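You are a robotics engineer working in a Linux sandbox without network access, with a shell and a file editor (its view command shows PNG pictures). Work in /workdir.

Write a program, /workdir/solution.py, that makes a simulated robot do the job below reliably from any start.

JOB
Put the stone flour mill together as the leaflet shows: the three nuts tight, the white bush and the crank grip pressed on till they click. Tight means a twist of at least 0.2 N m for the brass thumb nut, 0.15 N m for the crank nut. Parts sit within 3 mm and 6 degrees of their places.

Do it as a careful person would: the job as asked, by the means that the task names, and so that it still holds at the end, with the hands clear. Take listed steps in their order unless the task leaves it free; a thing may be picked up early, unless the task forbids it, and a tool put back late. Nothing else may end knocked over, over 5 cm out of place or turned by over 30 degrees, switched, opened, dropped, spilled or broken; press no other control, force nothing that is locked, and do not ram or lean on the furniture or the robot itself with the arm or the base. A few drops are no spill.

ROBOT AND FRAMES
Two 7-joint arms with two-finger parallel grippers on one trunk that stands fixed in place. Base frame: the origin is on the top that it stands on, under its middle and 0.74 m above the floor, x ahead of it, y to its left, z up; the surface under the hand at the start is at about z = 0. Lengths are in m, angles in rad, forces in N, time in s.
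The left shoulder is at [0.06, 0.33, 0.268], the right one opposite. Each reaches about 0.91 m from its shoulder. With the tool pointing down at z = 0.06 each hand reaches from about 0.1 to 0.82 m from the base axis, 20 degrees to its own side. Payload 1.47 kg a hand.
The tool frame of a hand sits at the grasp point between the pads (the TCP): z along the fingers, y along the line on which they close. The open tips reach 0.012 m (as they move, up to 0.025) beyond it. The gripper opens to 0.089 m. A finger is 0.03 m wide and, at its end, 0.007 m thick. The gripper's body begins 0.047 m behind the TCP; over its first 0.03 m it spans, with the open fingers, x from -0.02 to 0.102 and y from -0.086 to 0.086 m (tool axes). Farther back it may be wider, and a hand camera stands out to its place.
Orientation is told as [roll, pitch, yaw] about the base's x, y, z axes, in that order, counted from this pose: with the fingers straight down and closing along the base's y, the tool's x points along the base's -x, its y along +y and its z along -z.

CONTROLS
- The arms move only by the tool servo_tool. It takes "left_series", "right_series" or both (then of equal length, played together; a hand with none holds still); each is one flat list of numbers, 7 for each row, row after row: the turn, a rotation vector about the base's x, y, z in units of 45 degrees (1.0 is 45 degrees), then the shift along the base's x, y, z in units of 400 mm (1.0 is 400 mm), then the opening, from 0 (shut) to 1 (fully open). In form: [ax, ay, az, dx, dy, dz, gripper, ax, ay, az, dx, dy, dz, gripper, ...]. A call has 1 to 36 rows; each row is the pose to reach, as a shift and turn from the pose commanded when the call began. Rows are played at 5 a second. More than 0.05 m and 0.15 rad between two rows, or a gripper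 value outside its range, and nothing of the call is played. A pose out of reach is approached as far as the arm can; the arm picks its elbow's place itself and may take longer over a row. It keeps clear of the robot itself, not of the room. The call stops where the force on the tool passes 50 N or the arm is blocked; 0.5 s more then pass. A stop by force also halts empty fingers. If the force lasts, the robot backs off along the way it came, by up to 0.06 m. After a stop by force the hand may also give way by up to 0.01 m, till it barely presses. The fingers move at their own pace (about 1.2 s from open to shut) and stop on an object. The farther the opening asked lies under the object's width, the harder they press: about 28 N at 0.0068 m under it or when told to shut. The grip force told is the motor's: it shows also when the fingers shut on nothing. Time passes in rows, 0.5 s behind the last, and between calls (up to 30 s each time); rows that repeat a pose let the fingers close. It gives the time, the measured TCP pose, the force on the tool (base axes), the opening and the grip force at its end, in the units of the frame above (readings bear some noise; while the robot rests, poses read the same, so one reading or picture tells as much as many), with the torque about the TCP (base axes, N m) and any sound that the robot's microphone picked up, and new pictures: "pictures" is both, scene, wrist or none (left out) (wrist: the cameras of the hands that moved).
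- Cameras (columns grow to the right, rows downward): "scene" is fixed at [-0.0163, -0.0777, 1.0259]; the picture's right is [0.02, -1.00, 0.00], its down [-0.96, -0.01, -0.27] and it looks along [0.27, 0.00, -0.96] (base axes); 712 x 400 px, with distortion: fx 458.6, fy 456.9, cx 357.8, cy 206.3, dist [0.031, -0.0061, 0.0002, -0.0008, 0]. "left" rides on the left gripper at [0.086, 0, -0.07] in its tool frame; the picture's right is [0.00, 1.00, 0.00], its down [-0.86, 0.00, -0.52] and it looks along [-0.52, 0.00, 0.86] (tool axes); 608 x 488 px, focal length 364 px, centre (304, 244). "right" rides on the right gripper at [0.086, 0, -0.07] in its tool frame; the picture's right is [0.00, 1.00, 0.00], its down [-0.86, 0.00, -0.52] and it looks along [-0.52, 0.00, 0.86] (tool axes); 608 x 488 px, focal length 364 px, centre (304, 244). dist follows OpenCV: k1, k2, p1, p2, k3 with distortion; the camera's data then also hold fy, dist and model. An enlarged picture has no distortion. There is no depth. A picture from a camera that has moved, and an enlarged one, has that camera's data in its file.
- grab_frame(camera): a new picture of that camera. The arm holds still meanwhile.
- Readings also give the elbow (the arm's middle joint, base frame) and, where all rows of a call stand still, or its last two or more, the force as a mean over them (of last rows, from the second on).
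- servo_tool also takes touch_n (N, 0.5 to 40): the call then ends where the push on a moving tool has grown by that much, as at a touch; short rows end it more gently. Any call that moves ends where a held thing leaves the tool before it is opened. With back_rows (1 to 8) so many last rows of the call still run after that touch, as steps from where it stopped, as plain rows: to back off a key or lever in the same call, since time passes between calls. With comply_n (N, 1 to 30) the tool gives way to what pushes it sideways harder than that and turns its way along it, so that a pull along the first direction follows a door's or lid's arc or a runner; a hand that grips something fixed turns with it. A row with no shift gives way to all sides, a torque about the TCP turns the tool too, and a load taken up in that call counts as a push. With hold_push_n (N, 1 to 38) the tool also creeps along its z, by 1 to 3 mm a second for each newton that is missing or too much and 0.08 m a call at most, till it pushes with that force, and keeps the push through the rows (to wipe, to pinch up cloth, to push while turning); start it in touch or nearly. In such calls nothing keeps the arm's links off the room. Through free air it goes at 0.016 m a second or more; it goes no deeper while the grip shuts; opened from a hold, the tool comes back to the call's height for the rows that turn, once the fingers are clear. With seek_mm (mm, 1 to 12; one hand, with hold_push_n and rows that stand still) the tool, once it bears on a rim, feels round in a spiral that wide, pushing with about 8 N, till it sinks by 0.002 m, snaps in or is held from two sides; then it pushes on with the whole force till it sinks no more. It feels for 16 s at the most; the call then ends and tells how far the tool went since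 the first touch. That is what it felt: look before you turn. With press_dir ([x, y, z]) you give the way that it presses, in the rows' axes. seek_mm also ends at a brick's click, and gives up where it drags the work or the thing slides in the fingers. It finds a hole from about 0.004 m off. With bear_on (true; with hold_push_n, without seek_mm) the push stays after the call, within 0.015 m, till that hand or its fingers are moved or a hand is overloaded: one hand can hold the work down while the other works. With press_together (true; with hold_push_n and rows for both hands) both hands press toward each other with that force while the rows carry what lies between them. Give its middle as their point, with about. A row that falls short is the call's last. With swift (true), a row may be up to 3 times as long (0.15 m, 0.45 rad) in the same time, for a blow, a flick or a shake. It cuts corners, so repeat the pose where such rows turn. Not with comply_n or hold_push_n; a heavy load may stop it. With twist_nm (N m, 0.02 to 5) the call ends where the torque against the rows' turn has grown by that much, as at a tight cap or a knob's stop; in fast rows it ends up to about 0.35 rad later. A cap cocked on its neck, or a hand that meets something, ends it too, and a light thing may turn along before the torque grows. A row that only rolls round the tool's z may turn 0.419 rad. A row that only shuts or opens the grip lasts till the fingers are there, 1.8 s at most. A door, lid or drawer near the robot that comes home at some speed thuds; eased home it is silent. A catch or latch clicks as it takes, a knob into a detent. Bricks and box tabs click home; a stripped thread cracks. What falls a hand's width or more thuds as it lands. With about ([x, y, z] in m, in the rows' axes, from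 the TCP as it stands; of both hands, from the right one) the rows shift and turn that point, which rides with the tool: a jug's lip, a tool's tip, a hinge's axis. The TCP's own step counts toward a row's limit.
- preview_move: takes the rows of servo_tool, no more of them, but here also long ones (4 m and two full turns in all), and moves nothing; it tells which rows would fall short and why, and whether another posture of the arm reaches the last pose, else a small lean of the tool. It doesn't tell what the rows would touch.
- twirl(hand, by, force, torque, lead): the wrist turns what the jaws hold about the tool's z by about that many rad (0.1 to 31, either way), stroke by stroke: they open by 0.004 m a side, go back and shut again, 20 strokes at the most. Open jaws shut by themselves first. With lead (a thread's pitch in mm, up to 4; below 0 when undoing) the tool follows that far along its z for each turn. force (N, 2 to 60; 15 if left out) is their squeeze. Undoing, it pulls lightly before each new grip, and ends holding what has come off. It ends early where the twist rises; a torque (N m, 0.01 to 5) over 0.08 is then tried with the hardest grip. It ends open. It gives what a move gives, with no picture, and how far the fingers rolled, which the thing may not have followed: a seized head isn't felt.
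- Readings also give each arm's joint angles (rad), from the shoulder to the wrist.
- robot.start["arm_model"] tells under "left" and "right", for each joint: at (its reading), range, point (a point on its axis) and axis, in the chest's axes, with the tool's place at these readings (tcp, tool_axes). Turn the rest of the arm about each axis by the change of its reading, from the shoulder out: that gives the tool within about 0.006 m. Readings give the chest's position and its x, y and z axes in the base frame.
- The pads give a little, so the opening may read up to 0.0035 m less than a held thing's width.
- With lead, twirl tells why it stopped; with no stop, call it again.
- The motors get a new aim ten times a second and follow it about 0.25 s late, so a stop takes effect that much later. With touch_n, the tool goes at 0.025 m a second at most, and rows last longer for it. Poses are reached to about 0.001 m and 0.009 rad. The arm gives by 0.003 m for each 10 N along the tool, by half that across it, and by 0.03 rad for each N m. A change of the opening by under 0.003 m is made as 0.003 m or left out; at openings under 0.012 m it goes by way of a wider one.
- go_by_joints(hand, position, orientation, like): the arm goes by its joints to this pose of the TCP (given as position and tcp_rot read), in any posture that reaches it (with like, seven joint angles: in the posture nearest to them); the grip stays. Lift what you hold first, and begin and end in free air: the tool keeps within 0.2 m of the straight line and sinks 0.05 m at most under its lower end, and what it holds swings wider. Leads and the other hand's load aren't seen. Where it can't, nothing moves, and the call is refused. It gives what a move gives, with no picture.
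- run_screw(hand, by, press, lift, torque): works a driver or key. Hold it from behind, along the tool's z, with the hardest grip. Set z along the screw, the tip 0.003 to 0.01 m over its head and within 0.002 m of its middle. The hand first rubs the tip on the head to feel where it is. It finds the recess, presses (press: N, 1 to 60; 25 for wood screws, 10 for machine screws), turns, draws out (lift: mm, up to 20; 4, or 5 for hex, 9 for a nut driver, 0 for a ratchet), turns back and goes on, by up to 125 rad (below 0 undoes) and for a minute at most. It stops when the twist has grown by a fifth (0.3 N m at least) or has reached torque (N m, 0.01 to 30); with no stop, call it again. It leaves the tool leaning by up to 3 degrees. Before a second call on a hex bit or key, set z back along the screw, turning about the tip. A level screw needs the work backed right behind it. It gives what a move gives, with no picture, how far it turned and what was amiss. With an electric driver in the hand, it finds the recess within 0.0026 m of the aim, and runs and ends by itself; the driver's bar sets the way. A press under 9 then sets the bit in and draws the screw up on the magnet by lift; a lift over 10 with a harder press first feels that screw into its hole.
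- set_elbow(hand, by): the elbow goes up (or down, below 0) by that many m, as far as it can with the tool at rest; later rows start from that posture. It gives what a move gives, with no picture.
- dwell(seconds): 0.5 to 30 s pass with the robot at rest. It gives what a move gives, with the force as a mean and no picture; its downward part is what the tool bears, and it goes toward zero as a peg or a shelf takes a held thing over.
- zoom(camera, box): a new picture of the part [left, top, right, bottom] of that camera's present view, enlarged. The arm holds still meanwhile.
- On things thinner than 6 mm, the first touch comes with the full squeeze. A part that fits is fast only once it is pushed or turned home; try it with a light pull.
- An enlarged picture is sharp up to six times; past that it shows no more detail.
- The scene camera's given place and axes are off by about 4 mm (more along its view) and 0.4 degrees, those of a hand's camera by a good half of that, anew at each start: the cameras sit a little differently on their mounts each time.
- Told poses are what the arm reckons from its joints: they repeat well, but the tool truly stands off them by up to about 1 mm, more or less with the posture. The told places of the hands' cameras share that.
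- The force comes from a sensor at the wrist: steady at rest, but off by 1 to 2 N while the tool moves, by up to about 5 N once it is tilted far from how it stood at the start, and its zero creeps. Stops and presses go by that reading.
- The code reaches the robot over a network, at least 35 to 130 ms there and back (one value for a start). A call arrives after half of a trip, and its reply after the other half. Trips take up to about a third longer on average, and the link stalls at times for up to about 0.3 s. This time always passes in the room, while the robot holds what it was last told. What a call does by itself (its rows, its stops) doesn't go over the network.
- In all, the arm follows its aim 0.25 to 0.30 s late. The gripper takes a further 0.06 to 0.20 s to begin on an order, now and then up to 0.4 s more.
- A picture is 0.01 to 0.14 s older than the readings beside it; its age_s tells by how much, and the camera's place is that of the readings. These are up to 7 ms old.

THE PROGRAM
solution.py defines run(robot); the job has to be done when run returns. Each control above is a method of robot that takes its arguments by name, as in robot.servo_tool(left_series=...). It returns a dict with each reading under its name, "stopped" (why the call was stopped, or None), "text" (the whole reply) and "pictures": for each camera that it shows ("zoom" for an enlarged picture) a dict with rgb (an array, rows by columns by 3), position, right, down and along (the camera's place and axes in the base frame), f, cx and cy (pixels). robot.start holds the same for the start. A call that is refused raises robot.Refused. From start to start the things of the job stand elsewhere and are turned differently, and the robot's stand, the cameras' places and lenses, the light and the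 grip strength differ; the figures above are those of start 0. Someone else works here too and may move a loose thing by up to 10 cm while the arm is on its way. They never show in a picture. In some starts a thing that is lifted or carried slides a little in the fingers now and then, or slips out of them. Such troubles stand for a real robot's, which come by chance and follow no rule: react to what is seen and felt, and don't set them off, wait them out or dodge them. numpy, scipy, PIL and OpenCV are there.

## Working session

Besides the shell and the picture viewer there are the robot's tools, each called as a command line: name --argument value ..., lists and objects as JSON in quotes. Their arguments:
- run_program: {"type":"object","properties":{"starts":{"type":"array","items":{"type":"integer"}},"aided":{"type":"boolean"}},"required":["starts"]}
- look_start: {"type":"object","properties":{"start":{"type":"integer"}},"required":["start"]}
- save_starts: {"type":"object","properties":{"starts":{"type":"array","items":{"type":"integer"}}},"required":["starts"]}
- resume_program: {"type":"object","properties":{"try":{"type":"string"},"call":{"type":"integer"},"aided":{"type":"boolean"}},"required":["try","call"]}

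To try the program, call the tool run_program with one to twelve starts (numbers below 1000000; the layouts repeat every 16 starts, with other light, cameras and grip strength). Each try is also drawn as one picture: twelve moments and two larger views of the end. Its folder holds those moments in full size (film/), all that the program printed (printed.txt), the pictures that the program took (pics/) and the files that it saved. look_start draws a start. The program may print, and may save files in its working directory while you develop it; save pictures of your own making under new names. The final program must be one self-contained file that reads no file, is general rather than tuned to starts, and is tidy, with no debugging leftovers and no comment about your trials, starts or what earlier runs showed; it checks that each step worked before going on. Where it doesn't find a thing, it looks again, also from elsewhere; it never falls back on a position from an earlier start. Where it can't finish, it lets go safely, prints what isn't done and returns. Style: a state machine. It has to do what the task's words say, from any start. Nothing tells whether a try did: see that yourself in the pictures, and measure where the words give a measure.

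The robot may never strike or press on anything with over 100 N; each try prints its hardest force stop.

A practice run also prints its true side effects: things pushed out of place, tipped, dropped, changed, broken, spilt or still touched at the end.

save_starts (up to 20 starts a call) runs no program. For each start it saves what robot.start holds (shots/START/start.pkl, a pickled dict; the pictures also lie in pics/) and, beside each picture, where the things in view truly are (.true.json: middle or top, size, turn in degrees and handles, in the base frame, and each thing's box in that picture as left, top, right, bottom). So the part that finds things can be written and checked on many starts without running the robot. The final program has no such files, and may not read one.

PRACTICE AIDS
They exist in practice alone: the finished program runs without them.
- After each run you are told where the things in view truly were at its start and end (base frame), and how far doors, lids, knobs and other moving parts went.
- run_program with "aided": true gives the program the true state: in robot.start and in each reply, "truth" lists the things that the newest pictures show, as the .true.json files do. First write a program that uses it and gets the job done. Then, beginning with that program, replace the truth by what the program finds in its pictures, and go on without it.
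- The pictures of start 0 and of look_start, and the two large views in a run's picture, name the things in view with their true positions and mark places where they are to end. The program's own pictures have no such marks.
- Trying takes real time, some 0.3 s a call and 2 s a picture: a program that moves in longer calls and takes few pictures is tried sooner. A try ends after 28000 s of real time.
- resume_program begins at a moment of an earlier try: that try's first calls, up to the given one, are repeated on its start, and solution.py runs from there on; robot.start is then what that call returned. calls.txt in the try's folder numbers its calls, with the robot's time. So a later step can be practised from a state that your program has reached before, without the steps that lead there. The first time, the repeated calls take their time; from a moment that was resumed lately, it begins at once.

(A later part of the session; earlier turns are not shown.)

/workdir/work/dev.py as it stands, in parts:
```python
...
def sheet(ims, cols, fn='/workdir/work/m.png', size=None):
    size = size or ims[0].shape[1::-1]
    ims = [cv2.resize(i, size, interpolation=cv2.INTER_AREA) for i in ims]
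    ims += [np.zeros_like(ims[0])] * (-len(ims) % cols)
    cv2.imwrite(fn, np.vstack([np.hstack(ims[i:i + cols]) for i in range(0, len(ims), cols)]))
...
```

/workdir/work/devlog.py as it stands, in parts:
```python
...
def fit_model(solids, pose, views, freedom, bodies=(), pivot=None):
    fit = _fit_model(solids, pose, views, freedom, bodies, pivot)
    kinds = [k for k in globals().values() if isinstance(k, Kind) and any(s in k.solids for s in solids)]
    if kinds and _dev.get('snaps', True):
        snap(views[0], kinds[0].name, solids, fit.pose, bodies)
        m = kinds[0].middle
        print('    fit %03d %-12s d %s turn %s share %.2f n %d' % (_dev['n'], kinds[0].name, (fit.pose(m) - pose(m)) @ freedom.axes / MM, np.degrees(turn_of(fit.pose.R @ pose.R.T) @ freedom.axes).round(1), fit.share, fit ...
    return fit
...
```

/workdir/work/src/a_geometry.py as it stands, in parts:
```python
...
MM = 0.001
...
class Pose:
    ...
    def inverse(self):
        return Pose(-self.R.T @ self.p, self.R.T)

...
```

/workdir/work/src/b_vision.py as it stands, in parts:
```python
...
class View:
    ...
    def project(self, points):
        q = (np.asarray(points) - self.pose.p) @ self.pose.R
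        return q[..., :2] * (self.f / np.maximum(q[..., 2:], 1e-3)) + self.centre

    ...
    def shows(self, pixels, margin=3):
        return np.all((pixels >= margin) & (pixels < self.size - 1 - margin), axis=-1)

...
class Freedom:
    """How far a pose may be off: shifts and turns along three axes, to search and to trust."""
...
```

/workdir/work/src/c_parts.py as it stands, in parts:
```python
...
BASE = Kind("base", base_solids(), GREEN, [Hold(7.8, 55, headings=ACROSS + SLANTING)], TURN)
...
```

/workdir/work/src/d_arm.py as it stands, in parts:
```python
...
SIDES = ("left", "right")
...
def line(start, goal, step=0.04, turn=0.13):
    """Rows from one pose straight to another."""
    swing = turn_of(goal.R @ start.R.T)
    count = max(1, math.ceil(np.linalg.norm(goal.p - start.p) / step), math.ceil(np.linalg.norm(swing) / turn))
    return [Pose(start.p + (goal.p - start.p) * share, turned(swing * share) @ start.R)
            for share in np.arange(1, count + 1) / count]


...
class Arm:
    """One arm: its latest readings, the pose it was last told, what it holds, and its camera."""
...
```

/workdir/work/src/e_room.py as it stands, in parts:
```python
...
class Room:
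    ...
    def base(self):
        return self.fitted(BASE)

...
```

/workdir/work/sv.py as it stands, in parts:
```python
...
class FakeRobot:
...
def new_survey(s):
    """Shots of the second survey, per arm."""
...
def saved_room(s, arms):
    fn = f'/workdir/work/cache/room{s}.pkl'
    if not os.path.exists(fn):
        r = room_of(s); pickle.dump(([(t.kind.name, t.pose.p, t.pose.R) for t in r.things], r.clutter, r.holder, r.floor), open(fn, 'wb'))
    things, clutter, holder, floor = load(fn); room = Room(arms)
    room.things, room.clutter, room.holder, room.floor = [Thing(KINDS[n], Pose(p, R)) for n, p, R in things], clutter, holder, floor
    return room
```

View /workdir/work/m.png

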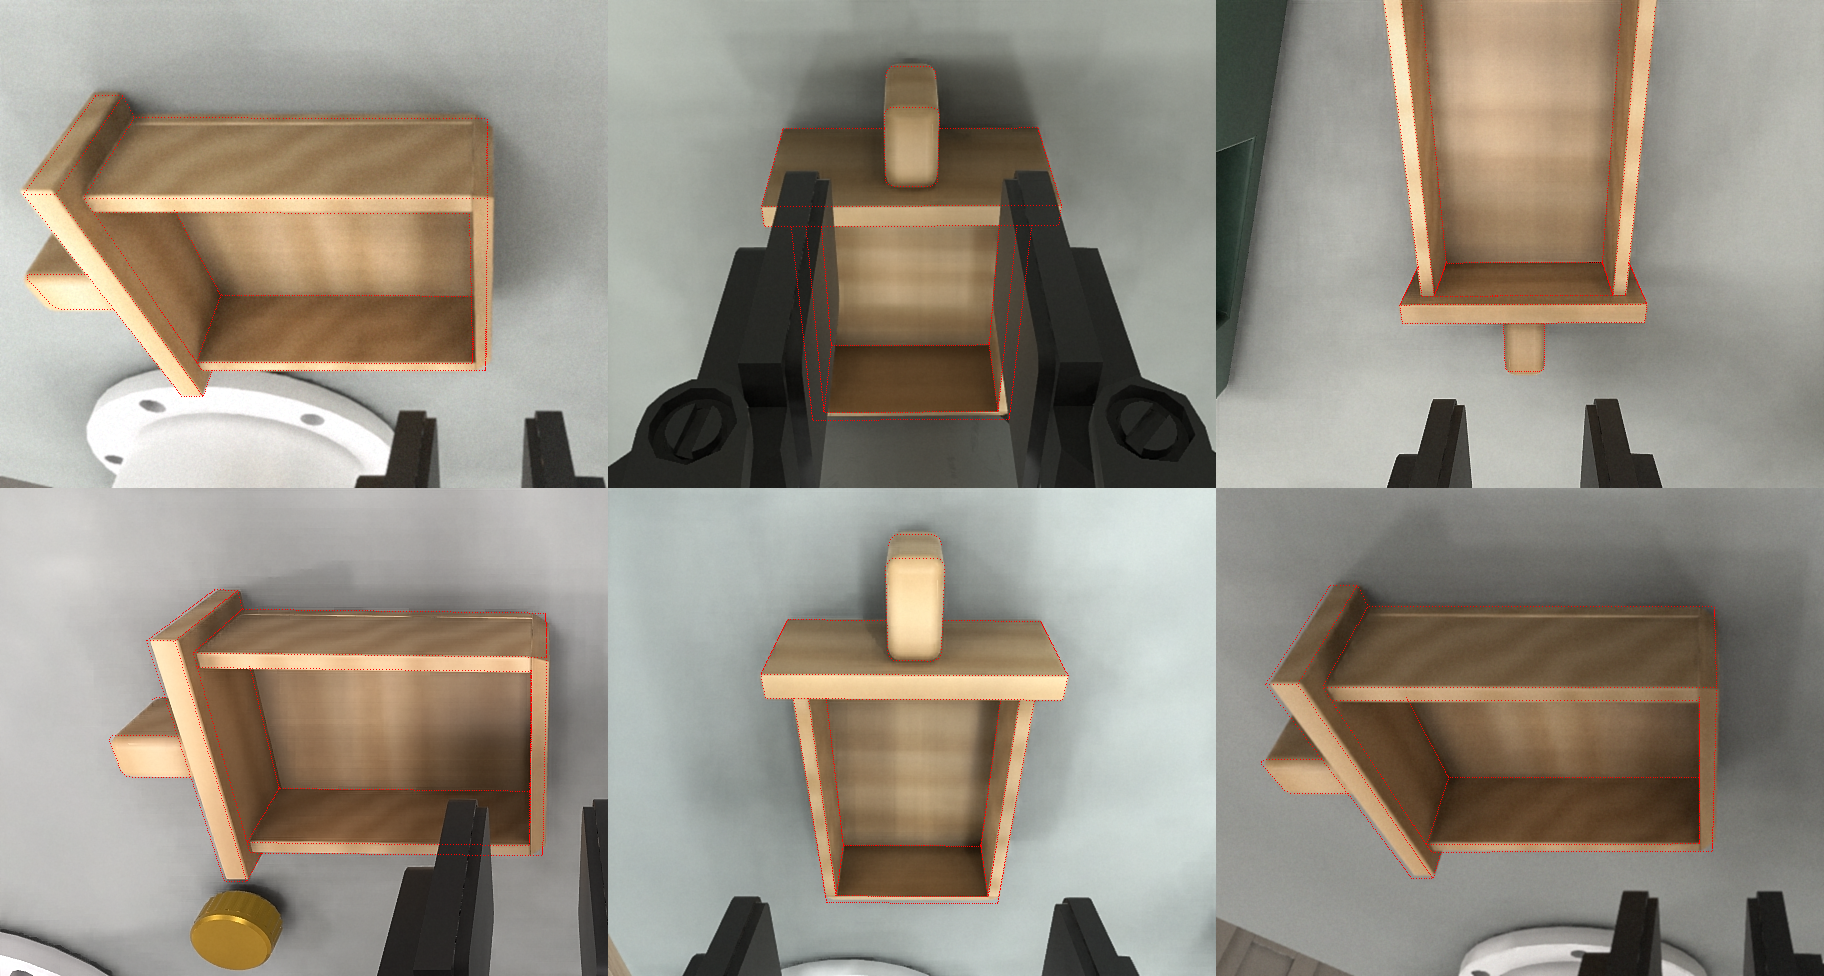

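```bash
cd /workdir/work; cat > t21.py <<'E'
from sv import *
out = []
for s in range(16):
    rb = FakeRobot(s); room = saved_room(s, [Arm(rb, side) for side in SIDES]); b = room.base.pose
    for shot in sum(new_survey(s), []):
        v = shot.view; eye = b.inverse(v.pose.p); c = b((0, -0.045, 0.02))
        if v.shows(v.project(c), 60) and eye[1] < -0.2: out.append((np.linalg.norm(eye) - 0.0 + abs(eye[0]), s, v, b))
    if len(out) > 8: break
out.sort(key=lambda o: o[0]); ims = []
for _, s, v, b in out[:4]:
    b = fit_model(BASE.solids, b, [v], Freedom((3 * MM, 3 * MM, 0), (5 * MM, 5 * MM, 0, 0, 0, 0.1))).pose
    X, Z = np.meshgrid(np.arange(-45, 45, 0.1), np.arange(55, -10, -0.1))
    px = v.project(b(np.stack([X, 0 * X - 45, Z], -1) * MM)).astype(np.float32)
    im = cv2.remap(v.rgb[:, :, ::-1], px, None, cv2.INTER_CUBIC); im = (255 * (im / 255.) ** 0.5).astype(np.uint8)
    for z in (0, 5, 35, 40, 47): cv2.line(im, (0, int((55 - z) * 10)), (60, int((55 - z) * 10)), (0, 0, 255)); cv2.line(im, (430, int((55 - z) * 10)), (470, int((55 - z) * 10)), (0, 0, 255))
    for x in (-30, 30): cv2.line(im, (int((x + 45) * 10), 300), (int((x + 45) * 10), 340), (0, 0, 255))
    ims.append(im)
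sheet(ims, 2)
E
python3 t21.py
```

```text
(no output)
```

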